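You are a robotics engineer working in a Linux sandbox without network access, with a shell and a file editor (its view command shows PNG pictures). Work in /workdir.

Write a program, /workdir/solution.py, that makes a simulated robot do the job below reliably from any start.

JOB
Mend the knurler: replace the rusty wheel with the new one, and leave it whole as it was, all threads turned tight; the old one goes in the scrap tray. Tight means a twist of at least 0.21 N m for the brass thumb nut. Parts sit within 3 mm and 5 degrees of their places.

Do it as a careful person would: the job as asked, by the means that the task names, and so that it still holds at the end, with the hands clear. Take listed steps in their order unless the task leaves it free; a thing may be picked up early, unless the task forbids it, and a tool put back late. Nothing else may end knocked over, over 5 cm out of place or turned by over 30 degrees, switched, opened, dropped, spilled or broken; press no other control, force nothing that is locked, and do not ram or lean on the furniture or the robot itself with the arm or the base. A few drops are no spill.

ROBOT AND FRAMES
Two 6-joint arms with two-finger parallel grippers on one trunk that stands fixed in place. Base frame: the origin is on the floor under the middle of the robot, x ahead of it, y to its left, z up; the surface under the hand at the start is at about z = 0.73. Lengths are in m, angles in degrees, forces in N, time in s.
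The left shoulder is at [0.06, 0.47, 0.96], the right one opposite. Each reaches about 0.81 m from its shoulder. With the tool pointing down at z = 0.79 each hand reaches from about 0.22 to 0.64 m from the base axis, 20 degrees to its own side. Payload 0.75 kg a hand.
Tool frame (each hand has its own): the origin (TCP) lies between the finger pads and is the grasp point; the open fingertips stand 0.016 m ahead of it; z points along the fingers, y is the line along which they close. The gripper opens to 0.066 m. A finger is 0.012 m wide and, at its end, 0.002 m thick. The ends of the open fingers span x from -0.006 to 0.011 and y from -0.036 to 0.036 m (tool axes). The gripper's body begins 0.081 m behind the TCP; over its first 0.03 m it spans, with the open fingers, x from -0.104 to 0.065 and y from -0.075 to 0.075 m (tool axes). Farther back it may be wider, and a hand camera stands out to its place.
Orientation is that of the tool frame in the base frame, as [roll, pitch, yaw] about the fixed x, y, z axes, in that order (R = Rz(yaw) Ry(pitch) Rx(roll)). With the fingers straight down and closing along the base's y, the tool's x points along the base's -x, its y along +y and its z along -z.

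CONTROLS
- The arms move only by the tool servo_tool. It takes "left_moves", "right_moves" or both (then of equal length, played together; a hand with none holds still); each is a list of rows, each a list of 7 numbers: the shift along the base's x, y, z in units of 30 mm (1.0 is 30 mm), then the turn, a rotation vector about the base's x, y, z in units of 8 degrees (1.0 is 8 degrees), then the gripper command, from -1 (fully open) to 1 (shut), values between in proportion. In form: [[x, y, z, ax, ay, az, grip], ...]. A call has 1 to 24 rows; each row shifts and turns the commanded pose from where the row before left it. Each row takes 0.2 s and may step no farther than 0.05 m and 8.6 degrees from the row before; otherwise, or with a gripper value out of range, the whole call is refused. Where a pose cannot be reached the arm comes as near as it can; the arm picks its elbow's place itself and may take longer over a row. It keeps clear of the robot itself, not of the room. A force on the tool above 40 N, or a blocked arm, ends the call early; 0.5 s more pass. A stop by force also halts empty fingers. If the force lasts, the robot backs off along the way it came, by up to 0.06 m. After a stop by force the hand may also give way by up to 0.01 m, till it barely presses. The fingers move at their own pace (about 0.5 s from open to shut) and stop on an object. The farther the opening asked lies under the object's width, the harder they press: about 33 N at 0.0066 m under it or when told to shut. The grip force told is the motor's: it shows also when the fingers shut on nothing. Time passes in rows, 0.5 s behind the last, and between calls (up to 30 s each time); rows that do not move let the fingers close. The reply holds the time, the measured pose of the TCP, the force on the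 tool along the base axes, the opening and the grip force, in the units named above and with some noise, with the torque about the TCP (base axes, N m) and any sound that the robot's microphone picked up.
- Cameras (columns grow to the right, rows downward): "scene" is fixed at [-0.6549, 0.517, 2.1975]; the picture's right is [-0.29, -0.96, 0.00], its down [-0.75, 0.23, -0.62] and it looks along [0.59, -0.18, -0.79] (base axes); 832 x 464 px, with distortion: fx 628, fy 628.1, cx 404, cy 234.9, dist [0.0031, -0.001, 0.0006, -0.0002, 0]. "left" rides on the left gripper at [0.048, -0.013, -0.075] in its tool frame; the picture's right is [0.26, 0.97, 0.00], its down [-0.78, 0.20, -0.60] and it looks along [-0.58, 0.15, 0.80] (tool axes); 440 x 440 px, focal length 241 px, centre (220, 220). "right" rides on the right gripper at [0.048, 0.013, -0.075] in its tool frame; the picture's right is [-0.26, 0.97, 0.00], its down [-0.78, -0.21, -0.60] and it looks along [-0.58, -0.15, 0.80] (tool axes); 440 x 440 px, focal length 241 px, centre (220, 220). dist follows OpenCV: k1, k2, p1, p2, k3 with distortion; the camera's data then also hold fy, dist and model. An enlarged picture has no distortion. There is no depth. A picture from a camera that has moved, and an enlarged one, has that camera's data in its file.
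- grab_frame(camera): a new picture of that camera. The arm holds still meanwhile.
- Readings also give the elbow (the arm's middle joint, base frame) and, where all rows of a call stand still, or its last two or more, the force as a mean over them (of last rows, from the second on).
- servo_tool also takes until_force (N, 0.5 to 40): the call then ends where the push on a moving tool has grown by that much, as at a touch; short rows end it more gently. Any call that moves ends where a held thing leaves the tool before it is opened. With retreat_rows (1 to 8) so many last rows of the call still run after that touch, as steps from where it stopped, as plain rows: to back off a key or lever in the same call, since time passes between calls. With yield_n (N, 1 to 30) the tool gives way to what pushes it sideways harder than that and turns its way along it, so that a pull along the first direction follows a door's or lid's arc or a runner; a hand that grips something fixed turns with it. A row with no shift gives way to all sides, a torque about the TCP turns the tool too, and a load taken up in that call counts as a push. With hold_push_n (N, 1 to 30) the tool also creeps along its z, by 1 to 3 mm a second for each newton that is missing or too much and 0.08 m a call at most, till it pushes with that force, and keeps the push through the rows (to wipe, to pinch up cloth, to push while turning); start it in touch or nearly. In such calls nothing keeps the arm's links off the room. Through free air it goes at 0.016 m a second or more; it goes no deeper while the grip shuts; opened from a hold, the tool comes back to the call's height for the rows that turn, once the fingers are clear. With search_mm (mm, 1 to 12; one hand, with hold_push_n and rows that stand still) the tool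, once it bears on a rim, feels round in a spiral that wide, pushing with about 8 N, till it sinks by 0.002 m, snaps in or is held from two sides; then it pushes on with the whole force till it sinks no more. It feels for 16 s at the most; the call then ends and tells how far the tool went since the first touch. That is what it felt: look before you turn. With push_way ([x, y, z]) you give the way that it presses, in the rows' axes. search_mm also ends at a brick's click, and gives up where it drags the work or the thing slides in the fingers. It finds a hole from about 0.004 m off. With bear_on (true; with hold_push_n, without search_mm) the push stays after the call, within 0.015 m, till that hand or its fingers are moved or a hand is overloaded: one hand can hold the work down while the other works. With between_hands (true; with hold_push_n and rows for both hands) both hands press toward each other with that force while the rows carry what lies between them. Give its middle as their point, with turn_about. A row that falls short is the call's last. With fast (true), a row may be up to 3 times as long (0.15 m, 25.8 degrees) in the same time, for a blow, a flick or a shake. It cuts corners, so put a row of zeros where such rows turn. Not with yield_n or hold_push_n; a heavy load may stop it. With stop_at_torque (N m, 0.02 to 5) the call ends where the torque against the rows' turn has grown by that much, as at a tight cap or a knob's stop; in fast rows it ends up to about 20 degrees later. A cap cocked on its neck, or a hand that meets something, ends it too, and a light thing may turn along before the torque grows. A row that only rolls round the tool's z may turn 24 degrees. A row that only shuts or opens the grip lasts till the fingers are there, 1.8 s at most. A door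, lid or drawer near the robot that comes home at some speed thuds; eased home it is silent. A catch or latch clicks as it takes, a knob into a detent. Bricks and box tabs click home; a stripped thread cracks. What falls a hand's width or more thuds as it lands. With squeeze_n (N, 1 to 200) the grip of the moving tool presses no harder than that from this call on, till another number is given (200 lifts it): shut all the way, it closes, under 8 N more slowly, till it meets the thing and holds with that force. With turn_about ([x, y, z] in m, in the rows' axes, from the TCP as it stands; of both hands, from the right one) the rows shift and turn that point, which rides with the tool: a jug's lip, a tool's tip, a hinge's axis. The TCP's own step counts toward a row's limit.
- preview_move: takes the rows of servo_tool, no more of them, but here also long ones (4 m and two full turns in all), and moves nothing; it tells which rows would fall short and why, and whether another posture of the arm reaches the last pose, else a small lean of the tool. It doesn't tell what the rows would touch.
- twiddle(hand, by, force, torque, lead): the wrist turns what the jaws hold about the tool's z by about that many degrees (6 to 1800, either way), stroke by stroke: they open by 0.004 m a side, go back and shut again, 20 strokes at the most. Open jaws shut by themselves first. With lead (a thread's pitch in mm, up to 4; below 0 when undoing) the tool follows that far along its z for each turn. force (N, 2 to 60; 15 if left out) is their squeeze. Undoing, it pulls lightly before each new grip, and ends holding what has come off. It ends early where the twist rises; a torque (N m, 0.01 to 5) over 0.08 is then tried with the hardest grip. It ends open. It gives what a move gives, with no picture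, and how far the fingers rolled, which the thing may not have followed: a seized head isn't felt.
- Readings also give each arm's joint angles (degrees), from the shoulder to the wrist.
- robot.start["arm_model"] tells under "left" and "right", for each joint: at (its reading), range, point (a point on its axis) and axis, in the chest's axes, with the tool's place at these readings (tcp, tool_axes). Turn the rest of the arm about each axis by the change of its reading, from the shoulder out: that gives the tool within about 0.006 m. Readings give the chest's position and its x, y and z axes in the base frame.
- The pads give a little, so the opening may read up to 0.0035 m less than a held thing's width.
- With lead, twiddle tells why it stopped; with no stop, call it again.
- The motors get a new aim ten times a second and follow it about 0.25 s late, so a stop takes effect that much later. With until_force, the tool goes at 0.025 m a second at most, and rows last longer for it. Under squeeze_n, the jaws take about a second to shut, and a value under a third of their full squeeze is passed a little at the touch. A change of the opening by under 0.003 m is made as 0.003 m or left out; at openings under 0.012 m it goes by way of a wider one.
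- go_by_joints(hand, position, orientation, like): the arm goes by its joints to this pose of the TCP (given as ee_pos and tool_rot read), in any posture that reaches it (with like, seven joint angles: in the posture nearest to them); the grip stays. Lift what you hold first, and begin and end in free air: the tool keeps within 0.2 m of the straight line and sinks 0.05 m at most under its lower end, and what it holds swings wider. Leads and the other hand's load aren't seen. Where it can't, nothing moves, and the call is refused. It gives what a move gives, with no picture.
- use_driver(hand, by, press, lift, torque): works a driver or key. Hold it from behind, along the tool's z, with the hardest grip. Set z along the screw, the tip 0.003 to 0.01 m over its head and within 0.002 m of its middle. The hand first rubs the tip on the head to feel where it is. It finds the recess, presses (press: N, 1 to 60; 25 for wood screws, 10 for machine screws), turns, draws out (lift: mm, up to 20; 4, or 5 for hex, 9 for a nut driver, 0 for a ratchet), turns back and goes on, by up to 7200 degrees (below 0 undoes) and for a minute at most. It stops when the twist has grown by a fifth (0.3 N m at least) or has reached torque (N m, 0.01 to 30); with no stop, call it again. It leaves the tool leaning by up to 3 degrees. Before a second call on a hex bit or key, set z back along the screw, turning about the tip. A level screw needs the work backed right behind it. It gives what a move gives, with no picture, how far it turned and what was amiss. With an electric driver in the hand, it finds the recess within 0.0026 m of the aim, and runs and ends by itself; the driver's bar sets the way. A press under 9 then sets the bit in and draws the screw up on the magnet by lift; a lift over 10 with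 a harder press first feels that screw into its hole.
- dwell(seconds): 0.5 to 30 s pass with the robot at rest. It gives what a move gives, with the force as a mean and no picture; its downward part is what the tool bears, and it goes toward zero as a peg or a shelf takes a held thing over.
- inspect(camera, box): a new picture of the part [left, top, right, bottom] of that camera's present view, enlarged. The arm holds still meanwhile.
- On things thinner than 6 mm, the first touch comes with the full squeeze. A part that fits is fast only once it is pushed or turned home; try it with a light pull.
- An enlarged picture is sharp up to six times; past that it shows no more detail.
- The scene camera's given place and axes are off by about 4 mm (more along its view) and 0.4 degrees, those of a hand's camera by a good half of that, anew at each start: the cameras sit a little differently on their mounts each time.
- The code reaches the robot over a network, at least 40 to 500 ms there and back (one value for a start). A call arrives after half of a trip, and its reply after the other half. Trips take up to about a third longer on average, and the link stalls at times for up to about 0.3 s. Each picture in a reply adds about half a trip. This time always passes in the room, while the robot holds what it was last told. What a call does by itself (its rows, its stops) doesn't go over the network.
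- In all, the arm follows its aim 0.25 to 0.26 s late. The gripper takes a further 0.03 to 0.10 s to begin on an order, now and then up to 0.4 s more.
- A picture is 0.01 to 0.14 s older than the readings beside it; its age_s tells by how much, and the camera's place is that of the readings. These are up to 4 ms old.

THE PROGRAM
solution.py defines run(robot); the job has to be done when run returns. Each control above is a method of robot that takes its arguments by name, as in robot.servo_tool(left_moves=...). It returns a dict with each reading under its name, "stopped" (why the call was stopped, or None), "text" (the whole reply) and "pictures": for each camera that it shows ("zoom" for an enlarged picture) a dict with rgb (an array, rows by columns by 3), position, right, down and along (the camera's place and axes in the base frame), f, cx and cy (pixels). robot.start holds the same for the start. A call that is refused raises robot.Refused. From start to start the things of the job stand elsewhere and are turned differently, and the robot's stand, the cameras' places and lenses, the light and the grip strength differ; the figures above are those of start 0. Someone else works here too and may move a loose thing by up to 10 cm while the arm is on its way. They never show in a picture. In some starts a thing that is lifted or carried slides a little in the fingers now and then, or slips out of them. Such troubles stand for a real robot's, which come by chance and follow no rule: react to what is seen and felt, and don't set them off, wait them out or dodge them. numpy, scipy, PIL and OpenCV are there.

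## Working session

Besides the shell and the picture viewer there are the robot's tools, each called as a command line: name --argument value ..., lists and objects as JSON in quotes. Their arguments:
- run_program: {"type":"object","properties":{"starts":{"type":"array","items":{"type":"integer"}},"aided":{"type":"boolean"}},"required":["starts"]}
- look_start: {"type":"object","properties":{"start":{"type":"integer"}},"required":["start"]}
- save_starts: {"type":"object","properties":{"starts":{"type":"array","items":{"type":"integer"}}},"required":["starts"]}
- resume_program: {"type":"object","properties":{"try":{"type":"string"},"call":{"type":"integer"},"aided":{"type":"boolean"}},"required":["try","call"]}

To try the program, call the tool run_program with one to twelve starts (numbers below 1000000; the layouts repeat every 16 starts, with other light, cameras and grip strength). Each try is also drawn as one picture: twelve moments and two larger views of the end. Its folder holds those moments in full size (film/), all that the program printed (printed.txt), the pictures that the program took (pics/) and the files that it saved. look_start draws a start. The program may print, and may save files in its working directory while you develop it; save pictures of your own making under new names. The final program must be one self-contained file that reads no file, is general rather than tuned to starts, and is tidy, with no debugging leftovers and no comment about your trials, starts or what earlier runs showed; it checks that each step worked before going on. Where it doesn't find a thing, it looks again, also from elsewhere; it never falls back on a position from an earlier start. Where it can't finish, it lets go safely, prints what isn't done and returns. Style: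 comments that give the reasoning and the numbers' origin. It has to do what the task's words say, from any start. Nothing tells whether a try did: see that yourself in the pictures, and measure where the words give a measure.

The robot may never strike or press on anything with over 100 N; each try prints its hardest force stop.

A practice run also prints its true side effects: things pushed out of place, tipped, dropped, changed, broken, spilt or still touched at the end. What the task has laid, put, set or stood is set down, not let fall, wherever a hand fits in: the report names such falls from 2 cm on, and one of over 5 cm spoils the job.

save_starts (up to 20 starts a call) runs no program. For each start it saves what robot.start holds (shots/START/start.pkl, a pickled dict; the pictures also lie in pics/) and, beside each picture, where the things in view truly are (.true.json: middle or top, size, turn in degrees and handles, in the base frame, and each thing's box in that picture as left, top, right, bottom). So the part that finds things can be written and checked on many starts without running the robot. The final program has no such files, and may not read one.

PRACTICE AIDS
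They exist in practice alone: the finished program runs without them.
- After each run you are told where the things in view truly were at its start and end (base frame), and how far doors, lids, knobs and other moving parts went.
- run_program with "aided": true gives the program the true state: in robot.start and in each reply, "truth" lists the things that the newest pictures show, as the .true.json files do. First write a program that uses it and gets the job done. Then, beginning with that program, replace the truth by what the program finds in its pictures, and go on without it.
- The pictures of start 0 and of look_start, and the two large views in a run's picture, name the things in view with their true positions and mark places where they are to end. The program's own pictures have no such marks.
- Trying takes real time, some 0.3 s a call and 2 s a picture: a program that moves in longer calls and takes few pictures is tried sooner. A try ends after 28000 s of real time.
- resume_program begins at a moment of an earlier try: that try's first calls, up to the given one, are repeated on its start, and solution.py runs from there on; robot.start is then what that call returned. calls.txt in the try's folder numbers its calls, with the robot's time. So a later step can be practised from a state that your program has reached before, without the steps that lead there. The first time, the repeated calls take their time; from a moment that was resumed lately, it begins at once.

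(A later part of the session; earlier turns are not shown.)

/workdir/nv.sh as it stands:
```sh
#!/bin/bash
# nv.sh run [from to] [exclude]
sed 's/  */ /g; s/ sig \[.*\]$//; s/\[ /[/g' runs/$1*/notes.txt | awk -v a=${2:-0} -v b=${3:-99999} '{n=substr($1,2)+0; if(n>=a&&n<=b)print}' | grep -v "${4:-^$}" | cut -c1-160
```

```bash
cd /workdir; ./nv.sh 036_start232 | cut -c1-220 | head -150
```

```text
[4] balance left 1170 [1.03 1.08 1.12]
[6] calibrate left 0.9509 [-2.61 0.63 3.22 -0.02 0.04 0.09]
[7] fix left True True 0.691 492 err [10.41 -8.26 -0.8 1.96 2.58 1.5 ]
[7] anchor [372.98 78.04] -91.5 [array([0. , 0. , -0.8 , 1.99, 2.55, 0. ])]
[9] fix left True True 0.6098 408 err [4.48 0.93 -2.65 1.57 3.15 -0.06]
[10] check the new wheel Wheel 0.9465 108 [-1.65 0.19 -0.77 0. -0.01 0. ]
[13] balance right 1295 [0.95 1. 1.05]
[15] calibrate right 0.9497 [-0.89 0.53 4.01 0.02 0.07 -0.06]
[16] fix right True True 0.7357 480 err [-4.71 -9.23 -1.2 -1.05 0.62 -3.84]
[17] check the scrap tray Tray 0.4561 113 [0.1 -1.12 -0.64 0.02 -0.04 -0.49]
[17] anchor [373.2 81.93] -89.81 [array([1.46, 3.42, -2.65, 1.52, 3.17, 1.63]), array([1.46, 3.42, -2.65, 1.52, 3.17, 1.63]), array([-0.99, -7.06, -1.2 , -1.06,
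[17] found the new wheel [263.73 176.89 729.23] 1.688
[17] found the scrap tray [317.69 -100.95 729.36] 73.2
[20] fix left False True 0.7516 299 err [-0.31 5.2 -1.38 2.02 2.59 2.21]
[25] regrip [0.42 -0.17 1.58 -0.04 -0.12 0.09]
[27] stroke 0.029 157.9
[29] regrip [-0.48 -0.27 1.59 -0.04 -0.12 -0.01]
[31] stroke 0.0281 157.1
[33] regrip [0.12 -0.07 0.5 0.14 -0.21 0.09]
[35] stroke 0.029 157.5
[36] regrip [-0.18 1.13 0.71 0.38 -0.07 -2.61]
[38] stroke 0.0283 159.8
[39] regrip [0.12 1.23 1.42 0.41 -0.18 -3.01]
[41] stroke 0.0286 160.2
[42] regrip [0.42 0.13 2.23 0.05 -0.24 -3.01]
[44] stroke 0.029 159.9
[45] pull 10.93 0.5398 [0.4, -0.7, -4.0] 0.029
[45] leg a thumb nut left 0.003627 lean 0.00532 True take None put [-228.18 -32.43 0. ] -30
[47] SETBACK the left hand was stopped: stopped in row 1 (left hand): the held thing left the tool; the commanded pose is now the measured one
[51] fix left True True 0.5723 355 err [3.83 1.52 -1.62 2.36 3.42 1.73]
[52] check a thumb nut Nut 0.1263 13 [-14.54 6.53 -2.66 -0.04 0.07 0.29]
[53] check a thumb nut UpturnedNut 0.05908 8 [-18.05 1.72 -2.47 0.01 0.02 -0. ]
[54] check a thumb nut Nut 0.2426 23 [0.48 -1.13 -0.17 0.04 0.08 0. ]
[55] check a thumb nut UpturnedNut 0.1782 14 [9.94 11.33 2.27 0.03 -0.06 -0. ]
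[56] check a thumb nut UpturnedNut 0.0831 10 [-18.44 3.88 -2.45 0. 0.02 -0. ]
[57] check a thumb nut Nut 0.2391 19 [1.57 0.86 -2.4 -0.18 -0. -0.14]
[58] check a thumb nut UpturnedNut 0.281 23 [-1.99 -0.7 -0.62 -0.11 -0.03 0.08]
[59] check a thumb nut UpturnedNut 0.1143 15 [2.75 0.17 1.65 -0.01 -0.07 -0. ]
[60] check a thumb nut UpturnedNut 0.08606 10 [10.67 13.12 2.1 -0. 0.01 0. ]
[61] check a thumb nut Nut 0.2848 26 [-0.39 -1.04 0.38 0.02 -0.04 0.01]
[63] fix left True True 0.6659 310 err [-4.8 3.56 -0.73 1.58 2.2 1.88]
[64] check a thumb nut UpturnedNut 0.1943 18 [-6.92 -2.05 -1.83 0.01 0.01 -0. ]
[65] check a thumb nut UpturnedNut 0.0583 10 [1.61 2. -0.11 -0.02 0.05 0. ]
[66] check a thumb nut UpturnedNut 0.2002 18 [0.72 0.33 -0.83 -0.15 0.04 0.07]
[67] check a thumb nut UpturnedNut 0.01221 8 [2.5 -6.96 1.96 -0.03 -0.1 0. ]
[68] check a thumb nut Nut 0.1297 13 [-6.23 -10.41 -2.06 0.06 0.04 0. ]
[69] check a thumb nut UpturnedNut 0.05451 7 [2.37 1.43 -0.29 -0.02 0.08 -0. ]
[70] check a thumb nut Nut 0.281 26 [-1.16 -0.84 -0.03 0.01 0. -0. ]
[71] check a thumb nut UpturnedNut 0.07138 9 [1.96 -6.46 0.57 0.01 -0.02 0. ]
[72] check a thumb nut Nut 0.0374 7 [-1.59 1.62 2.54 -0.04 -0.23 -0.08]
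[73] check a thumb nut Nut 0.1743 14 [-3.85 -10.48 -3.3 0.13 0.17 -0. ]
[75] fix left True False 0.5792 177 err [-4.8 3.56 -0.73 1.58 2.2 1.88]
[76] check a thumb nut UpturnedNut 0.02541 4 [20.39 -10.05 4.56 -0.02 -0.04 0.02]
[77] check a thumb nut UpturnedNut 0.125 10 [6.04 2.06 1.7 0.01 0. 0. ]
[78] check a thumb nut UpturnedNut 0.1922 15 [2.37 2.91 0.52 -0.09 -0.05 0. ]
[79] check a thumb nut Nut 0.05121 6 [11.77 -11.07 2.09 0.02 -0.01 -0. ]
[80] check a thumb nut UpturnedNut 0.08109 7 [4.57 2.96 1.27 0.01 0. 0. ]
[81] check a thumb nut UpturnedNut 0.2229 22 [1.49 3.32 -0.38 -0.13 0.01 -0. ]
[82] check a thumb nut Nut 0.1314 11 [14.22 -10.39 2.54 0.01 0.03 0. ]
[83] check a thumb nut Nut 0.2104 19 [-0.84 -0.87 1.14 0. -0.03 -0. ]
[84] check a thumb nut UpturnedNut 0.1201 9 [11.75 12.27 3.23 -0.01 -0. 0. ]
[85] check a thumb nut UpturnedNut 0.1566 19 [1.97 3.09 -0.76 -0.13 0.08 0.14]
[87] fix left True True 0.5818 306 err [0.59 1.97 -1.98 0.95 3.46 1.73]
[88] check a thumb nut Nut 0.06904 6 [-15.59 12.6 -3.49 0. 0.04 -0.02]
[89] check a thumb nut UpturnedNut 0.09331 9 [-15.9 12.05 -4.65 0. 0.05 -0. ]
[90] check a thumb nut Nut 0 0 [0. 0. 0. 0. 0. 0.]
[91] check a thumb nut Nut 0.1526 14 [-0.31 1.32 -1.27 -0.04 0.09 0. ]
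[92] check a thumb nut UpturnedNut 0.1033 9 [-15.98 11.51 -4.63 0.07 0.06 -0. ]
[93] check a thumb nut UpturnedNut 0.1609 12 [-7.59 4.55 0.17 -0. 0.01 0. ]
[94] check a thumb nut UpturnedNut 0.1275 11 [3.38 2.2 0.04 -0.01 0.06 0. ]
[95] check a thumb nut UpturnedNut 0.1262 11 [-2.3 2.19 -0.06 -0. -0. 0. ]
[96] check a thumb nut UpturnedNut 0.06612 9 [-15.94 4.07 -3.07 0.03 0.03 0. ]
[97] check a thumb nut UpturnedNut 0.08628 8 [3.88 -4.57 0.15 -0.03 0.09 0. ]
[99] fix left True True 0.7426 421 err [6.51 4.95 -3.74 2.5 2.88 2.14]
[100] check a thumb nut UpturnedNut 0.03368 6 [-7.1 -21.16 -3.41 0. -0. -0. ]
[101] check a thumb nut Nut 0.03418 8 [0.47 -2.2 -0.11 0.02 0.01 -0. ]
[102] check a thumb nut Nut 0.1219 10 [13.14 -6.1 2.14 -0.04 -0.03 -0. ]
[103] check a thumb nut UpturnedNut 0.02696 6 [-2.64 2.59 -0.45 0. 0. 0. ]
[104] check a thumb nut Nut 0.1349 13 [-1.46 -2.35 -0.67 0.02 0.04 -0. ]
[105] check a thumb nut UpturnedNut 0.1166 10 [-19.32 11.49 -3.19 -0.02 0.08 0. ]
[106] check a thumb nut UpturnedNut 0.1118 10 [12.29 -2.44 4.07 0.02 0.03 0. ]
[107] check a thumb nut UpturnedNut 0.3185 31 [-0.91 -1.01 2.42 -0.01 0.01 -0.01]
[108] check a thumb nut Nut 0.5975 47 [-12.29 -13.15 -7.58 0.7 -0.26 0.02]
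[108] GAVE UP there is no way to move a thumb nut Traceback (most recent call last):
 File "solution.py", line 1791, in run
 job.mend()
 ~~~~~~~~^^
 File "solution.py", line 1771, in mend
 self.to_do[0][1]()
 ~~~~~~~~~~~~~~~~^^
 File "solution.py", line 1761, in <lambda>
 ("take off the first thumb nut", lambda: self.persist(self.take_off, bench.nuts[0])),
 ~~~~~~~~~~~~^^^^^^^^^^^^^^^^^^^^^^^^^^^^^^
 File "solution.py", line 1713, in persist
 return step(thing)
 File "solution.py", line 1734, in take_off
 self.set_aside(nut)
 ~~~~~~~~~~~~~~^^^^^
 File "solution.py", line 1550, in set_aside
 self.bring(thing, self.spots_for(thing), self.park, np.inf)
 ~~~~~~~~~~^^^^^^^^^^^^^^^^^^^^^^^^^^^^^^^^^^^^^^^^^^^^^^^^^
 File "solution.py", line 1544, in bring
 raise Trouble(f"there is no way to move {thing.name}")
<run_path>.Trouble: there is no way to move a thumb nut
[110] real 187 s cpu 23 clock [128.5]
```

```bash
cd /workdir; cat src/p7_job.py
```

```text
# ---------------------------------------------------------------- the job

class Job:
    def __init__(self, robot):
        link = Link(robot)
        self.hands = [Hand(link, side) for side in ("left", "right")]
        self.hand = self.hands[0]
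        self.bench = Bench()
        self.planner = Planner(self.bench, self.hands)

    # -- getting about

    def come_up(self, hand, **options):
        if hand.pose[2, 3] < TRAVEL - 8 * MM:
            hand.go(at_travel(hand.pose), **options)
        hand.regain_aim()

    def travel(self, hand, goal, **options):
        """Up, across at a height that clears everything on the table, and down."""
        miss = hand.off(goal)
        if norm(miss[:2]) > 15 * MM or norm(miss[3:]) > 20 * DEG:
            self.come_up(hand)
            if goal[2, 3] < TRAVEL - 8 * MM:
                hand.go(at_travel(goal), **options)
        hand.go(goal, **options)

    def use(self, hand):
        """Only one hand at a time fits over the work."""
        if hand is not self.hand and norm(self.hand.off(self.hand.home)[:3]) > 30 * MM:
            self.travel(self.hand, self.hand.home, pace=45 * MM)
        self.hand = hand

    # -- looking

    def overview(self, point, yaw, hand=None, away=0.31):
        """A whole picture from high over this point, or None if the hand cannot get there."""
        hand = hand or self.planner.nearest_hand(point)
        pose = self.planner.vantage(hand, point, yaw, away)
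        if pose is None:
            return None
        self.use(hand)
        self.travel(hand, pose, pace=45 * MM)
        if not hand.calibrated:
            hand.balance()
            hand.calibrate()
        return hand.look()

    def ahead(self):
        """The yaw that looks across the knurler, away from the robot."""
        return wrapped(yaw_of(self.bench.frame) + np.pi / 2, np.pi)

    def survey(self):
        """Find the knurler, the new wheel, the tray and the bare table."""
        bench = self.bench
        for x, y in ((0.42, 0.1), (0.42, -0.12), (0.34, 0.28), (0.34, -0.28), (0.32, 0.0), (0.54, 0.1), (0.54, -0.1)):
            view = self.overview(np.array([x, y, TABLE]), 0)
            if view and bench.discover(view):
                break
        else:
            raise Trouble("the knurler was not found")
        views = [view]
        ends = [carry(bench.frame, [x, 0, 0]) for x in (-0.11, 0.11)]
        for end in sorted(ends, key=lambda end: self.planner.nearest_hand(end) is not self.hand):
            view = self.overview(end, self.ahead())
            if view and bench.fix(view, rough=True):
                views.append(view)
                for thing in (bench.new, bench.tray):
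                    if thing.place is None:
                        bench.find(view, thing)
        bench.anchor(views)
        for thing in (bench.new, bench.tray):
            if thing.place is None:
                self.search(thing)
            note('found', thing.name, thing.pose[:3, 3] / MM, yaw_of(thing.pose) / DEG)
        for view in views:
            bench.chart(view)

    def search(self, thing, bases=(0.0,)):
        """Seek a thing from several sides, first where it was last."""
        bench = self.bench
        middle = bench.frame[:3, 3] if thing.place is None else np.r_[thing.pose[:2, 3], TABLE]
        carrier = self.hand if any(other.hand for other in bench.things) else None
        for along, across in ((0, 0), (0.07, 0), (-0.1, 0), (0, 0.14), (0, -0.14), (-0.1, 0.2), (-0.1, -0.2)):
            view = self.overview(carry(level(middle, self.ahead()), [along, across, 0]), self.ahead(), carrier)
            if view:
                bench.fix(view, rough=True)
                if view.hand.fixed and (thing.place is not None and bench.check(view.hand, thing, thing.pose)
                                        or bench.find(view, thing, bases)):
                    bench.chart(view)
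                    return
        raise Trouble(f"{thing.name} was not found")

    def introduce(self, hand):
        """Measure a hand's error from well above the knurler."""
        for away, aside in ((0.22, 0), (0.3, 30 * DEG), (0.3, -30 * DEG)):
            view = self.overview(self.bench.frame[:3, 3], self.ahead() + aside, hand, away)
            if view and self.bench.fix(view, rough=True):
                return
        raise Trouble(f"the {hand.side} hand's camera did not make out the knurler")

    def take_bearings(self, hand, goal, **options):
        """The hand's error changes with its posture, so measure it near the goal: from the spot
        round about where the fingers and their load hide least of the knurler."""
        bench = self.bench

        def worth(pose):
            load = [(thing.shape, pose @ thing.place) for thing in bench.things if thing.hand]
            edges = visible_edges(hand.would_see(pose), bench.knurler(), bench.frame, load)
            seen = sum(np.sqrt(edge.weight * len(points)) for edge, points, _, _ in edges)
            return seen - norm(gap(pose, goal)[:2]) / (8 * MM) - 100 * (hand.to_spare(pose) < 4 * MM)

        shifts = [pose_of([x * MM, y * MM, 0]) for x in (-35, 0, 35) for y in (-35, 0, 35)]
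        pose = max((at_travel(goal @ shift) for shift in shifts), key=worth)
        self.use(hand)
        for _ in range(2):
            self.travel(hand, pose, **options)
            view = hand.look(bench.corners())
            if bench.fix(view) or bench.fix(view, rough=True):
                return
            self.introduce(hand)
        raise Trouble("the knurler could not be made out from near")

    # -- taking and laying

    def holds(self, hand, thing):
        """The pads give, so the opening may read 3.5 mm less than the thing is wide."""
        return -3.5 * MM < hand.width - thing.shape.width < 2.5 * MM

    def on_pegs(self, thing):
        return thing.seat is not None and norm(gap(thing.pose, self.bench.seat_of(thing))[:2]) < 4 * MM

    def pick(self, thing, leg):
        hand, shape, take = leg.hand, thing.shape, leg.take
        opening = shape.width + OPENING
        if self.on_pegs(thing):
            self.take_bearings(hand, take @ inverse(leg.grasp), width=opening)
        else:
            self.use(hand)
            # Someone may be moving it just now, so it has to be seen twice in the same place.
            for _ in range(4):
                self.travel(hand, raised(take @ inverse(leg.grasp), shape.height + 20 * MM), width=opening)
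                expected = thing.pose
                if not self.bench.check(hand, thing, expected) or thing.shape is not shape:
                    raise Setback(f"{thing.name} no longer lies as it did")
                # It is taken about its middle as if it lay level, which keeps the fingertips off the table.
                half, moved = UP * shape.height / 2, gap(thing.pose, expected)
                take = level(carry(thing.pose, half) - half, yaw_of(take) + moved[5] * (not shape.body.round))
                if norm(moved[:2]) < 12 * MM:
                    break
        goal = take @ inverse(leg.grasp)
        self.travel(hand, raised(goal, 7 * MM))
        hand.settle(goal, leg.grasp[:3, 3], 1.2 * MM, min(0.65 * shape.low, 2.5 * MM), (5 if shape.body.round else 1) * DEG)
        hand.set_width(0)
        if not self.holds(hand, thing):
            note('grip', thing.name, hand.side, hand.width)
            raise Setback(f"the fingers missed {thing.name}")
        thing.held(hand, squared(inverse(hand.pose) @ thing.pose, leg.grasp))
        note('grip', thing.name, hand.side, hand.width, mmdeg(gap(thing.place, leg.grasp)), hand.reading('grasp_force'))
        hand.go(at_travel(hand.pose), pace=10 * MM)
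        note('lifted', hand.width, mmdeg(hand.off(at_travel(goal))), hand.reading('wrist_force'))
        if not self.holds(hand, thing):
            raise Setback(f"{thing.name} did not come along")
        if norm(gap(thing.place, leg.grasp)[3:]) > 8 * DEG:
            raise Setback(f"{thing.name} sits askew in the fingers")

    def press(self, thing, force, depth=0.0, **options):
        thing.hand.press(force, depth, **options)
        if not self.holds(thing.hand, thing):
            raise Setback(f"{thing.name} has left the fingers")

    def let_go(self, thing, pose):
        hand = self.hand
        thing.rests(pose)
        hand.set_width(thing.shape.width + OPENING)
        self.come_up(hand, pace=15 * MM)

    def set_down(self, thing, place):
        """Away from the knurler a hand may be 8 mm off in height, so the thing is lowered by touch."""
        hand = thing.hand
        self.bench.check_held(thing)
        goal = place @ inverse(thing.place)
        if hand.to_spare(goal) < 1 * MM:
            raise Setback(f"the place for {thing.name} is out of reach")
        self.travel(hand, raised(goal, 14 * MM))
        self.press(thing, 4, 24 * MM)
        miss = gap(thing.pose, place)
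        note('down', thing.name, mmdeg(miss))
        if miss[2] > 12 * MM:
            raise Setback(f"something is under {thing.name}")
        self.let_go(thing, nudged(place, miss * [1, 1, 0, 0, 0, 1]))

    def park(self, thing, place):
        hand, bench = thing.hand, self.bench
        self.travel(hand, at_travel(place @ inverse(thing.place)))
        bench.chart(hand.look())
        if self.planner.room_at(thing, place[None, :3, 3], yaw_of(place))[0] < 6 * MM:
            raise Setback("the spot is no longer free")
        self.set_down(thing, place)

    def scrap(self, thing, place):
        hand, tray = thing.hand, self.bench.tray
        self.travel(hand, at_travel(place @ inverse(thing.place)))
        expected = tray.pose
        if not self.bench.check(hand, tray, expected):
            self.search(tray)
        if norm(gap(tray.pose, expected)[:2]) > 15 * MM:
            raise Setback("the tray has been moved")
        self.set_down(thing, nudged(place, gap(tray.pose, expected) * [1, 1, 0, 0, 0, 1]))

    def line_up(self, thing, place):
        """Bring the part over its pegs and lower it 4 mm past their tops."""
        hand, shape = thing.hand, thing.shape
        entry = raised(place, shape.entry - thing.seat[2])
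        self.take_bearings(hand, entry @ inverse(thing.place))
        self.bench.check_held(thing)
        goal, point = entry @ inverse(thing.place), thing.place[:3, 3]
        self.travel(hand, raised(goal, 12 * MM))
        # If enough of the knurler shows from here, this is the better measure. The arm may sway as a
        # picture is taken, so one that moves the part by much is checked by another.
        for _ in range(3):
            before = thing.pose
            self.bench.fix(hand.look(self.bench.corners()))
            note('close', mmdeg(gap(thing.pose, before)))
            if norm(gap(thing.pose, before)[:2]) < 1.5 * MM:
                break
        # The last step may stray by more than the 1.5 mm that the holes' chamfers take up.
        for _ in range(4):
            hand.settle(raised(goal, 3 * MM), point, 0.6 * MM, 1.5 * MM, (5 if shape.body.round else 0.4) * DEG, 8)
            note('lined', 'T', mmdeg(gap(thing.pose, entry)))
            if norm(gap(thing.pose, entry)[:2]) > 3 * MM:
                raise Setback(f"{thing.name} could not be lined up")
            hand.creep(raised(goal, -4 * MM), point)
            miss = gap(thing.pose, entry)
            note('peck', mmdeg(miss), hand.reading('wrist_force'))
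            if norm(miss[:2]) < 1.5 * MM or miss[2] < -2 * MM:
                break

    def mount(self, thing, place):
        """Slip a wheel or the bridge over its pegs. Where it lands on them or sticks half way, the
        hand feels round for the holes."""
        self.line_up(thing, place)
        self.press(thing, 12, gap(thing.pose, place)[2])
        for searches in range(4):
            miss = gap(thing.pose, place)
            note('sink', mmdeg(miss))
            if norm(miss[:2]) > 7 * MM or miss[2] > 3 * MM and searches == 3:
                raise Setback(f"{thing.name} did not go down its pegs")
            if miss[2] <= 3 * MM:
                break
            self.press(thing, 12, search_mm=5)
        self.let_go(thing, place)
        self.confirm(thing)

    def confirm(self, thing):
        """See that the part sits in its place, well within the 3 mm and 5 degrees that are allowed."""
        bench, hand = self.bench, self.hand
        seat = bench.seat_of(thing)
        for yaw, away in ((yaw_of(hand.pose) + np.pi, 0.08), (self.ahead(), 0.14)):
            view = self.overview(seat[:3, 3] + UP * thing.shape.height, yaw, hand, away)
            if (view and bench.fix(view) and bench.check(hand, thing, seat, spread(1, 3, 2, 2))
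                    and norm(gap(thing.pose, seat)[:3]) < 2.5 * MM and tilt_of(thing.pose) < 4 * DEG):
                return thing.rests(seat, seated=True)
        raise Setback(f"{thing.name} does not sit in its place")

    def bring(self, thing, places, lay, steepest=24 * DEG):
        """Take the thing to one of the places and lay it there. Where no one hand reaches both ends
        without leaning more than this, it is first put where both hands reach."""
        planner, moved = self.planner, False
        for _ in range(5):
            leg = planner.leg(thing, places, steepest) or (planner.leg(thing, places) if moved else None)
            halfway = None if leg else planner.stopover(thing, places)
            leg = halfway or leg or planner.leg(thing, places)
            if leg is None:
                break
            note('leg', thing.name, leg.hand.side, leg.cost, 'lean', tilt_of(leg.grasp @ pointing((0, 0, 0), 0)) / DEG, not halfway, 'take', None if leg.take is None else yaw_of(leg.take) / DEG, 'put', carry(inverse(self.bench.frame), leg.put[:3, 3]) / MM, yaw_of(leg.put) / DEG)
            if not leg.hand.fixed:
                self.introduce(leg.hand)
                continue
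            if thing.hand is None:
                self.pick(thing, leg)
            if not halfway:
                return lay(thing, leg.put)
            self.park(thing, leg.put)
            moved = True
        raise Trouble(f"there is no way to move {thing.name}")

    def spots_for(self, thing):
        return self.planner.spots(thing, [thing.hand or self.planner.nearest_hand(thing.pose[:3, 3])])

    def set_aside(self, thing):
        self.bring(thing, self.spots_for(thing), self.park, np.inf)

    def throw_out(self, thing):
        """If it has slipped into the tray, too near a wall for the fingers, it may stay there."""
        places = [raised(self.bench.tray.pose, Tray.floor)]
        inside = distance(Tray.body, carry(inverse(self.bench.tray.pose) @ thing.pose, UP * thing.shape.height / 2)) < 0
        if thing.hand or not inside or self.planner.leg(thing, places):
            self.bring(thing, places, self.scrap)

    def put_in(self, thing):
        """A thing that is still held from a failed attempt may have shifted, so it is taken afresh. At
        a lean of over 9 degrees it would hide most of the knurler from the camera."""
        if thing.hand:
            self.set_aside(thing)
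        self.bring(thing, [self.bench.seat_of(thing)], self.mount, 9 * DEG)

    def lay_flat(self, bridge):
        """A bridge on its edge has most likely rolled a quarter turn off the knurler. It is stood on a
        free spot and pushed back over with shut fingers; it topples once its top has gone 10 mm."""
        back = np.sign(carry(inverse(bridge.pose), self.bench.frame[:3, 3])[1])

        def topple(bridge, place):
            hand, grasp = bridge.hand, bridge.place
            self.park(bridge, place)
            before, behind, flat = (bridge.pose @ pose_of([0, back * y * MM, 0]) for y in (-26, 12, 21))
            self.travel(hand, before @ inverse(grasp), width=0)
            hand.go(behind @ inverse(grasp), pace=5 * MM)
            bridge.shape = bridge.forms[0]
            bridge.rests(flat)
            self.come_up(hand)

        spots = self.spots_for(bridge)
        roomy = [spot for spot in spots if self.planner.room_at(bridge, spot[None, :3, 3], yaw_of(spot)) > 32 * MM]
        self.bring(bridge, roomy or spots, topple, np.inf)

    # -- the thumb nuts

    def go_to_stud(self, nut, height):
        """Go round the nut, which is this high over its seat. Gives the hand, its pose for the seated
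        nut in the middle of a stroke, and half a stroke."""
        hand = self.planner.nearest_hand(nut.pose[:3, 3])
        if not hand.fixed:
            self.introduce(hand)
        hand, middle, lean = self.planner.at_stud(nut)
        self.take_bearings(hand, middle, width=nut.shape.width + OPENING)
        self.travel(hand, raised(middle, height + 3 * MM))
        nut.rests(raised(self.bench.seat_of(nut), height))
        return hand, middle, half_stroke(lean)

    def grip_nut(self, nut, hand, middle, start):
        """Open, roll the wrist to start, and shut round the nut again."""
        hand.roll(start - hand.rolled, width=nut.shape.width + OPENING)
        hand.settle(turned(middle, -start), (0, 0, 0), 1.5 * MM, 2.3 * MM, np.pi)
        note('regrip', mmdeg(hand.off(turned(middle, -start))))
        hand.set_width(0)
        if not self.holds(hand, nut):
            raise Setback("the fingers missed a thumb nut")

    def unscrew(self, nut):
        """Turn till a light pull finds the nut free. It is tried after each stroke that may have ended
        the thread, since a free nut could fall off its stud if the fingers opened for another."""
        seat = self.bench.seat_of(nut)
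        fast_till = THREAD - PITCH / 4 if nut.seated else 0
        risen = np.clip(gap(nut.pose, seat)[2], 0, THREAD)
        hand, middle, half = self.go_to_stud(nut, risen)
        while risen < 2.5 * THREAD:
            nut.rests(raised(seat, min(risen, THREAD)))
            self.grip_nut(nut, hand, raised(middle, min(risen, THREAD)), -half)
            grasp = squared(inverse(hand.pose) @ nut.pose, grasp_of(nut.shape, 0))
            hand.roll(2 * half)
            note('stroke', hand.width, hand.rolled / DEG)
            risen += PITCH * half / np.pi
            if risen > fast_till and hand.gives() and self.holds(hand, nut):
                return nut.held(hand, grasp)
        raise Trouble("a thumb nut does not come off")

    def hand_over(self, nut, _place):
        """Pass an upturned nut to the other hand, fingertips to fingertips, which turns it over."""
        giver, upright = nut.hand, nut.forms[0]
        taker, = (hand for hand in self.hands if hand is not giver)
        grasp = pose_of([PAD_OFF, 0, 0]) @ grasp_of(upright, 0)
        self.travel(giver, giver.home)
        taker.set_width(nut.shape.width + 2 * OPENING)
        try:
            taker.go_by_joints(taker.meeting @ pose_of([0, 0, -0.11]))
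            giver.go_by_joints(giver.meeting @ grasp_of(nut.shape, 0) @ inverse(nut.place))
            # Neither hand's error is known in this posture, so the taker goes by what it sees of the nut.
            seen = pose_of(carry(nut.pose, UP * upright.height), (taker.pose @ grasp)[:3, :3])
            for short in (25 * MM, 0, 0, 0, 0, 0):
                found = self.bench.in_tool(taker, OfferedNut(), inverse(taker.pose) @ seen, spread(12, 12, 0.5, 0.5), 10 * MM + short)
                note('meet', short, found.share, found.count, mmdeg(gap(found.pose, inverse(taker.pose) @ seen)), 'miss', mmdeg(gap(found.pose, grasp)), 'sig', mmdeg(found.sigma))
                if found.share < 0.3 or not self.holds(giver, nut):
                    raise Setback("the hands did not find each other")
                if abs(gap(found.pose, grasp)[:3]).max() < 2.5 * MM:
                    break
                seen = taker.pose @ found.pose
                taker.go(seen @ inverse(grasp) @ pose_of([0, 0, -short]), pace=8 * MM)
            taker.set_width(0)
            note('passed', taker.width, giver.width)
            if not self.holds(taker, nut):
                taker.set_width(nut.shape.width + 2 * OPENING)
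                raise Setback("the other hand missed a thumb nut")
            nut.shape, self.hand = upright, taker
            nut.held(taker, found.pose)
            giver.set_width(nut.shape.width + OPENING)
        finally:
            for hand in (giver, taker):
                hand.go(hand.pose @ pose_of([0, 0, -50 * MM]), pace=10 * MM)
            for hand in (giver, taker):
                hand.go_by_joints(hand.home)

    def turn_over(self, nut):
        for hand in self.hands:
            if not hand.fixed:
                self.introduce(hand)
        spots = self.planner.spots(nut, self.hands)
        self.bring(nut, spots, self.hand_over, 9 * DEG)
        self.bring(nut, spots, self.park)

    def start_nut(self, nut, place):
        """Press the nut lightly on its stud and turn it, and see that a light pull finds it fast."""
        hand = nut.hand
        self.line_up(nut, place)
        hand.roll(max(-half_stroke(tilt_of(hand.pose @ pointing((0, 0, 0), 0))), -STROKE - hand.rolled))
        note('started', mmdeg(gap(nut.pose, place)), hand.reading('wrist_force'))
        if hand.gives():
            raise Setback("a thumb nut did not catch its thread")
        self.let_go(nut, raised(self.bench.seat_of(nut), THREAD))

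    def tighten(self, nut):
        """Run the nut down till the twist rises or the thread is used up, then pull it tight."""
        hand, middle, half = self.go_to_stud(nut, THREAD)
        left = THREAD / PITCH
        while left > -3:
            left -= half / np.pi
            self.grip_nut(nut, hand, raised(middle, max(left * PITCH, 0)), half)
            # A stop takes 0.25 s, so the last turn and a half go slowly.
            met = hand.roll(-2 * half, turning=(22 if left > 1.5 else 8) * DEG, stop_at_torque=0.12)
            note('stroke', met, left, hand.width, hand.rolled / DEG)
            if (met or left < -0.5) and self.wring(nut, hand, middle):
                return self.let_go(nut, self.bench.seat_of(nut))
        raise Setback("a thumb nut does not get tight")

    def wring(self, nut, hand, middle):
        """Tells whether a slow turn meets a twist well over what is asked. The stop counts from the
        call's start, so a new grip first unloads the wrist. The twist grows by 0.018 N m a degree;
        fingers of usual strength slip at 0.4 N m, and for weaker ones there is a second, lower aim."""
        note('met', hand.rolled / DEG)
        for torque in (TIGHT + 0.09, TIGHT + 0.02):
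            self.grip_nut(nut, hand, middle, 18 * DEG)
            if hand.roll(-34 * DEG, turning=1.5 * DEG, stop_at_torque=torque):
                note('wrung', torque, hand.rolled / DEG - 18)
                return True
        return False

    # -- the whole job

    def persist(self, step, thing):
        """Do a step; after a setback, sort things out and begin it anew."""
        for attempt in range(8):
            try:
                if attempt:
                    self.recover(thing)
                return step(thing)
            except Setback as setback:
                print(f"Trying again: {setback}")
                note('SETBACK', setback)
        raise Trouble(f"too much went wrong with {thing.name}")

    def recover(self, thing):
        """Come up, and if the thing is not in the hand, find where and how it lies."""
        hand = self.hand
        if thing.hand is None or not self.holds(hand, thing):
            thing.rests(thing.pose)
            hand.set_width(thing.shape.width + OPENING)
        self.come_up(hand)
        if thing.hand is None:
            self.search(thing, (0.0, 14 * MM, thing.seat[2]))
        if isinstance(thing.shape, BridgeOnEdge):
            self.lay_flat(thing)

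    def take_off(self, nut):
        if nut.hand is None and self.on_pegs(nut):
            self.unscrew(nut)
        self.set_aside(nut)

    def screw_on(self, nut):
        """A nut that is found on its stud after a setback may sit askew, so it comes off first."""
        if nut.hand is None and self.on_pegs(nut):
            self.unscrew(nut)
        if nut.hand:
            self.set_aside(nut)
        if nut.shape is not nut.forms[0]:
            self.turn_over(nut)
        self.bring(nut, [self.bench.seat_of(nut)], self.start_nut, 9 * DEG)
        self.tighten(nut)
        self.confirm(nut)

    def prepare(self):
        bench = self.bench
        for hand in self.hands:
            hand.go_by_joints(hand.home)
        self.survey()
        self.planner.berth = next(iter(self.spots_for(bench.bridge)), None)
        bench.nuts.sort(key=lambda nut: self.planner.nearest_hand(nut.pose[:3, 3]) is not self.hand)

    def mend(self):
        """Work through the steps; self.to_do keeps those that are left."""
        bench = self.bench
        self.to_do = [
            ("find the parts", self.prepare),
            ("take off the first thumb nut", lambda: self.persist(self.take_off, bench.nuts[0])),
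            ("take off the second thumb nut", lambda: self.persist(self.take_off, bench.nuts[1])),
            ("lift off the bridge", lambda: self.persist(self.set_aside, bench.bridge)),
            ("lay the rusty wheel in the tray", lambda: self.persist(self.throw_out, bench.old)),
            ("put in the new wheel", lambda: self.persist(self.put_in, bench.new)),
            ("put back the bridge", lambda: self.persist(self.put_in, bench.bridge)),
            ("screw on the first thumb nut", lambda: self.persist(self.screw_on, bench.nuts[0])),
            ("screw on the second thumb nut", lambda: self.persist(self.screw_on, bench.nuts[1])),
        ]
        while self.to_do:
            self.to_do[0][1]()
            del self.to_do[0]

    def withdraw(self):
        """Lay down whatever is held, and take the hand away."""
        hand = self.hand
        for thing in self.bench.things:
            if thing.hand is not None and self.holds(hand, thing):
                try:
                    self.set_aside(thing)
                except (Setback, Trouble):
                    with suppress(Setback):
                        hand.rise(TABLE - thing.pose[2, 3] - 3 * MM, pace=6 * MM, until_force=12)
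        hand.set_width(hand.width + OPENING)
        self.travel(hand, hand.home)


def run(robot):
    job = Job(robot)
    try:
        job.mend()
    except Exception as trouble:  # Whatever it is, the hands still have to let go safely.
        note('GAVE UP', trouble, _tb.format_exc())
        print(f"Stopped: {trouble}. Not done: {', '.join(name for name, _ in job.to_do)}.")
    with suppress(Setback, robot.Refused):
        job.withdraw()
```

```bash
cd /workdir; cat src/p5_bench.py; ls runs/036_start232 runs/036_start232/film
```

```text
# ---------------------------------------------------------------- what is where

# The part of the table that the hands can reach, in cells.
CELL = 2 * MM
GRID = np.stack(np.meshgrid(np.arange(0.1, 0.8, CELL), np.arange(-0.6, 0.6, CELL), TABLE, indexing="ij"), -1)[:, :, 0]
# A part that leans by more than this stands on its edge, or topples.
STEEPEST = 44 * DEG


def cells_of(points):
    index = np.clip(np.round((points - GRID[0, 0])[..., :2] / CELL), 0, np.array(GRID.shape[:2]) - 1).astype(int)
    return index[..., 0], index[..., 1]


def depth_in(region):
    """How deep each cell lies inside the region."""
    return cv2.distanceTransform(region.astype(np.uint8), cv2.DIST_L2, 5) * CELL


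def likely_places(view, shape, base):
    """Level poses, base over the table, where a patch of the shape's colour and outline shows."""
    pixels = view.pixels(GRID + UP * (base + shape.height))
    suits = (shape.looks(against_wood(view, pixels)) * view.shows(pixels)).astype(np.float32)
    span = np.arange(-45, 46) * CELL
    patch = np.stack(np.meshgrid(span, span, shape.height / 2, indexing="ij"), -1)[:, :, 0]
    yaws, scores = [0.0] if shape.body.round else np.arange(-90, 90, 6) * DEG, []
    for yaw in yaws:
        outside = distance(shape.body, patch @ turn(UP * yaw))
        face, border = outside < -2 * MM, abs(outside - 6 * MM) < 3 * MM
        scores.append(cv2.filter2D(suits, -1, face / face.sum() - border / border.sum()))
    scores, best = np.max(scores, 0), np.argmax(scores, 0)
    for _ in range(3):
        cell = np.unravel_index(scores.argmax(), scores.shape)
        if scores[cell] < 0.3:
            return
        yield level(GRID[cell] + UP * base, yaws[best[cell]])
        scores[norm(GRID - GRID[cell], axis=-1) < 2 * shape.body.half[0]] = 0


class Bench:
    """The knurler, the things round it and the bare table between them."""

    def __init__(self):
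        self.nuts = [Thing("a thumb nut", [Nut(), UpturnedNut()], (x, 0, NUT_SEAT)) for x in STUDS]
        self.bridge = Thing("the bridge", [Bridge(), BridgeOnEdge()], UP * BRIDGE_SEAT)
        self.old = Thing("the rusty wheel", [RustyWheel()], UP * WHEEL_SEAT)
        self.new = Thing("the new wheel", [Wheel()], UP * WHEEL_SEAT)
        self.tray = Thing("the scrap tray", [Tray()])
        self.things = [*self.nuts, self.bridge, self.old, self.new, self.tray]
        self.frame = None
        # Per cell: 1 bare wood, -1 something else, 0 not seen.
        self.ground = np.zeros(GRID.shape[:2], np.int8)
        self.bare = self.clutter = np.zeros(GRID.shape[:2])

    def seat_of(self, thing):
        return self.frame @ pose_of(thing.seat)

    def knurler(self, but=None):
        return Knurler((thing.shape, thing.seat) for thing in self.things if thing.seated and thing is not but)

    def loose(self, but=None):
        return [(thing.shape, thing.pose) for thing in self.things
                if thing.place is not None and not thing.seated and thing is not but]

    def all_but(self, thing=None):
        return [(self.knurler(thing), self.frame), *self.loose(thing)]

    def corners(self):
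        return carry(self.frame, rim_of(box(0.1, 0.045, 0, 0.08)))

    # -- the knurler as the yardstick

    def discover(self, view):
        """Find the knurler by its bridge. The leaflet shows it too, but those edges do not fit."""
        for place in likely_places(view, self.bridge.shape, BRIDGE_SEAT):
            self.frame = raised(place, -BRIDGE_SEAT)
            for thing in (*self.nuts, self.bridge, self.old):
                thing.rests(self.seat_of(thing), seated=True)
            if self.fix(view, rough=True):
                self.anchor([view])
                return True
        return False

    def fix(self, view, rough=False):
        """The knurler is fixed and level, so where it seems to be tells the hand's error. Puts the
        view and its hand right, and tells whether that worked. A rough fix allows for the 2 to 6
        degrees by which a hand is off before its first one."""
        shape, blockers = self.knurler(), self.loose()
        tool = (view.pose @ inverse(view.hand.camera))[:3, 3]
        if rough:
            starts = [slide(view, shape, turned(self.frame, yaw * DEG), 45 * MM, blockers) for yaw in (-6, 0, 6)]
            doubt, reach = spread(20, 8, 4, 6), 7 * MM
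        else:
            starts = [self.frame, slide(view, shape, self.frame, 15 * MM, blockers)]
            doubt, reach = spread(4, 1.5, 0.5, 0.5), 4 * MM
        found = max((fit([view], shape, self.frame, doubt, start, tool, blockers, reach) for start in starts),
                    key=lambda found: found.count)
        good = found.share > 0.33 and found.count > 50 and found.sigma[:3].max() < 3 * MM
        if good:
            view.pose = self.frame @ inverse(found.pose) @ view.pose
            view.hand.learn(view)
        note('fix', view.hand.side, rough, good, found.share, found.count, 'err', mmdeg(view.hand.error), 'sig', mmdeg(found.sigma))
        return good

    def anchor(self, views):
        """Shift and turn the knurler's frame so that the hands' errors in these views are least."""
        true = [view.pose @ inverse(view.hand.camera) for view in views]
        read = [view.read for view in views]
        here, there = (np.array([complex(*pose[:2, 3]) for pose in poses]) for poses in (true, read))
        yaws = np.array([gap(*pair)[5] for pair in zip(read, true)])
        # Readings are off by about 3 mm and 3 degrees: that weighs the places against the yaws.
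        yaw = np.angle((there - there.mean()) @ np.conj(here - here.mean()) / (3 * MM) ** 2
                       + np.exp(1j * yaws).sum() / (3 * DEG) ** 2)
        shift = there.mean() - here.mean() * np.exp(1j * yaw)
        change = level([shift.real, shift.imag, 0], yaw)
        self.frame = change @ self.frame
        for thing in self.things:
            if thing.place is not None:
                thing.place = change @ thing.place
        for view in views:
            view.pose = change @ view.pose
            view.hand.learn(view)
        note('anchor', self.frame[:2, 3] / MM, yaw_of(self.frame) / DEG, [mmdeg(view.hand.error) for view in views])

    # -- the things

    def twins_of(self, thing):
        """The outlines of the things that could be mistaken for it."""
        return [carry(other.pose, rim_of(other.shape.body)) for other in self.things
                if other is not thing and other.place is not None and other.shape.body is thing.shape.body]

    def close_up(self, hand, shape, pose, margin):
        return hand.look(carry(pose, rim_of(shape.body._replace(half=shape.body.half + [margin, margin, 0]))))

    def check(self, hand, thing, guess, doubt=spread(8, 4, 0.7, 6)):
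        """Look closely whether the thing lies about at the guess, and if so note just where and how."""
        view = self.close_up(hand, thing.shape, guess, 15 * MM).without(self.twins_of(thing))
        top, blockers = carry(guess, UP * thing.shape.height), self.all_but(thing)

        def best(starts, sigma):
            fits = [(fit([view], shape, start, sigma, slide(view, shape, start, 15 * MM, blockers), top, blockers, 3 * MM), shape)
                    for shape in thing.forms for start in starts]
            return max(fits, key=lambda pair: pair[0].share - pair[1].sure - (tilt_of(pair[0].pose) > STEEPEST))

        found, shape = best([guess], doubt)
        # A part that has fallen may lean on something. But with a free tilt the leaflet's drawings fit
        # too, so that is not tried amid clutter, and it has to fit clearly better.
        if found.share < 0.75 and thing.seat is not None and thing.place is not None and self.clutter[cells_of(top)] < 15 * MM:
            changes = [np.r_[deeper * MM * unit(top - view.pose[:3, 3]), 0, 0, 0] for deeper in (-20, 0, 20, 40)]
            changes += [np.r_[0, 0, 0, turn(UP * way * DEG) @ [STEEPEST / 2, 0, 0]] for way in range(0, 360, 60)]
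            tipped, form = best([nudged(guess, change, top) for change in changes], spread(8, 8, 15, 10))
            if tipped.share > max(form.sure + 0.15, found.share + 0.2) and tilt_of(tipped.pose) < STEEPEST:
                found, shape = tipped, form
        note('check', thing.name, type(shape).__name__, found.share, found.count, mmdeg(gap(found.pose, guess)), 'sig', mmdeg(found.sigma))
        good = found.share > shape.sure and found.count > 30
        if good:
            thing.shape = shape
            thing.rests(found.pose)
        return good

    def find(self, view, thing, bases=(0.0,)):
        """Seek the thing in the view that a hand has just taken, lying at one of these heights."""
        outlines = {shape.height: shape for shape in reversed(thing.forms)}.values()
        for base, shape in product(bases, outlines):
            for place in likely_places(view.without(self.twins_of(thing)), shape, base):
                # Of a long thing's two like ends, keep the one that was nearer.
                about = thing.place is not None and abs(gap(place, thing.pose)[5]) > np.pi / 2
                if self.check(view.hand, thing, turned(place, np.pi * about)):
                    return True
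        return False

    def in_tool(self, hand, shape, guess, doubt, margin):
        """Fit a shape that lies before the fingers, in the tool's frame: the hand's error has no part in that."""
        view = self.close_up(hand, shape, hand.pose @ guess, margin).placed(hand.camera)
        return fit([view], shape, guess, doubt, slide(view, shape, guess, margin), carry(guess, UP * 12 * MM),
                   reach=min(margin / 3, 4 * MM))

    def check_held(self, thing):
        """Measure how the thing lies in the fingers: it can slide along the pads and swivel between them."""
        doubt = np.r_[np.array([3, 0.4, 2]) * MM, np.array([0.5, 3, 0.5]) * DEG]
        found = self.in_tool(thing.hand, thing.shape, thing.place, doubt, 6 * MM)
        note('held', thing.name, found.share, found.count, mmdeg(gap(found.pose, thing.place)), 'sig', mmdeg(found.sigma), 'at', found.pose[:3, 3] / MM)
        if found.share > 0.3:
            thing.held(thing.hand, found.pose)

    # -- the room between them

    def chart(self, view):
        """Note which cells the view shows as bare wood."""
        solids = [(solid, self.frame) for solid in self.knurler().solids]
        solids += [(shape.body, pose) for shape, pose in self.loose()]
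        view = view.without(carry(pose, rim_of(solid._replace(half=solid.half + 3 * MM))) for solid, pose in solids)
        pixels = view.pixels(GRID)
        seen = against_wood(view, pixels)
        # Shade may darken the wood a good deal; cardboard has its colour but is lighter.
        wood = (abs(seen.red) < 0.1) & (abs(seen.blue) < 0.11) & (seen.light > -1) & (seen.light < 0.45)
        wood = cv2.medianBlur(wood.astype(np.uint8), 5)
        shown = view.shows(pixels) & (norm(GRID - view.pose[:3, 3], axis=-1) < 0.6)
        self.ground[shown] = np.where(wood, 1, -1)[shown]
        self.bare = depth_in(self.ground == 1)
        # An unseen cell is taken to be like the nearest seen one.
        cluttered = depth_in(self.ground != -1) < depth_in(self.ground != 1)
        self.clutter = depth_in(cluttered) - depth_in(~cluttered)

    def gaps(self, points, but=None):
        """For each known solid, how near each set of points comes to it."""
        gaps = [distance(solid, carry(inverse(pose), points)) for shape, pose in self.all_but(but)
                for solid in shape.solids]
        return np.min(gaps + [distance(DECK, points)], -1)

    def gap_to_clutter(self, points):
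        """Whatever else stands there is taken to rise from its foot as the leaflet does, at 54 degrees."""
        return ((points[..., 2] - TABLE) * np.cos(54 * DEG) - self.clutter[cells_of(points)] * np.sin(54 * DEG)).min(-1)
runs/036_start232:
calls.txt
film
film.png
log.pkl
notes.txt
pics
printed.txt
solution.py

runs/036_start232/film:
00_0s.png
01_11s.png
02_24s.png
03_38s.png
04_51s.png
05_68s.png
06_73s.png
07_85s.png
08_98s.png
09_108s.png
10_121s.png
11_129s.png
```

View /workdir/runs/036_start232/film.png

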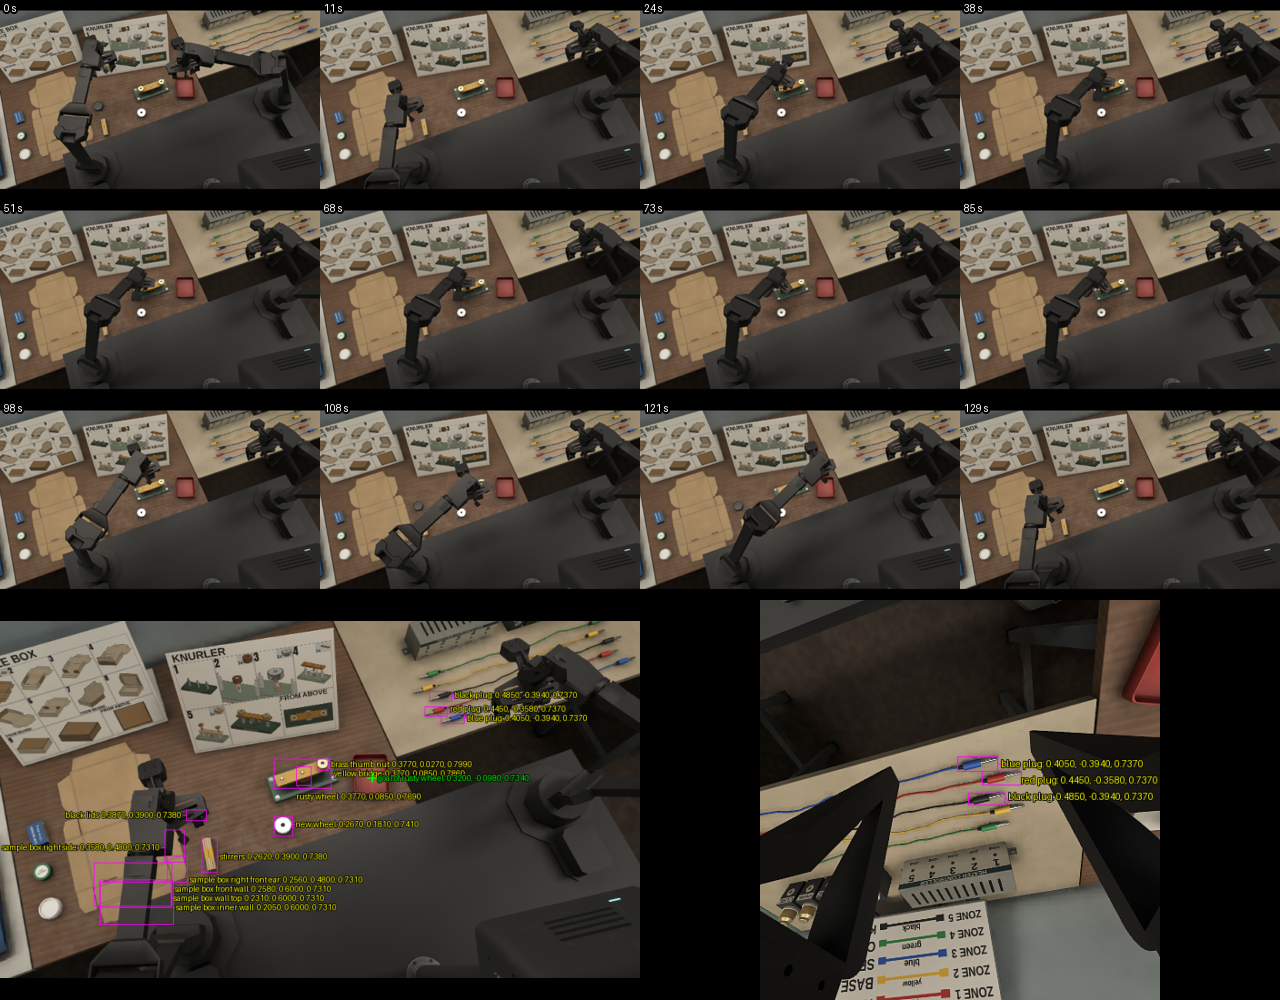

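```bash
cd /workdir; cat t21.py; cat pk.py; SRC=old/src_036 python3 t21.py 036_start232 3 1 51 63 75 87 99 108 2>&1 | tail -5; cat runs/036_start232/printed.txt
```

```text
exec(open('dev/h2.py').read())
run=sys.argv[1]; calls=[int(c) for c in sys.argv[4:]]
job,V=replay(run,max(calls)+1)
ims=[]
for c in calls:
    v=V[c]; b=v.bench
    kn=Knurler([(s,carry(inverse(b.frame),p[:3,3])) for n,s,p,se,h in v.things if se])
    loose=[(s,p) for n,s,p,se,h in v.things if not se]
    ims.append(overlay(v,[(kn,b.frame)]+loose,float(sys.argv[3]),loose))
save(ims,int(sys.argv[2]))
import sys; exec(open('/workdir/dev/h2.py').read())
# pk.py run cols scale call...
log=load(sys.argv[1])[1]; ims=[]
for c in sys.argv[4:]:
    im=rgb_of(list(log[int(c)-1][2]['pictures'].values())[0]); im=cv2.resize(im,None,fx=float(sys.argv[3]),fy=float(sys.argv[3]),interpolation=cv2.INTER_AREA if float(sys.argv[3])<1 else cv2.INTER_CUBIC)
    cv2.putText(im,c,(3,14),0,.5,(255,255,0),1); ims.append(im)
save(ims,int(sys.argv[2]))
Trying again: the left hand was stopped: stopped in row 1 (left hand): the held thing left the tool; the commanded pose is now the measured one
replay ended: Trouble('there is no way to move a thumb nut') 108
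Trying again: the left hand was stopped: stopped in row 1 (left hand): the held thing left the tool; the commanded pose is now the measured one
Stopped: there is no way to move a thumb nut. Not done: take off the first thumb nut, take off the second thumb nut, lift off the bridge, lay the rusty wheel in the tray, put in the new wheel, put back the bridge, screw on the first thumb nut, screw on the second thumb nut.
```

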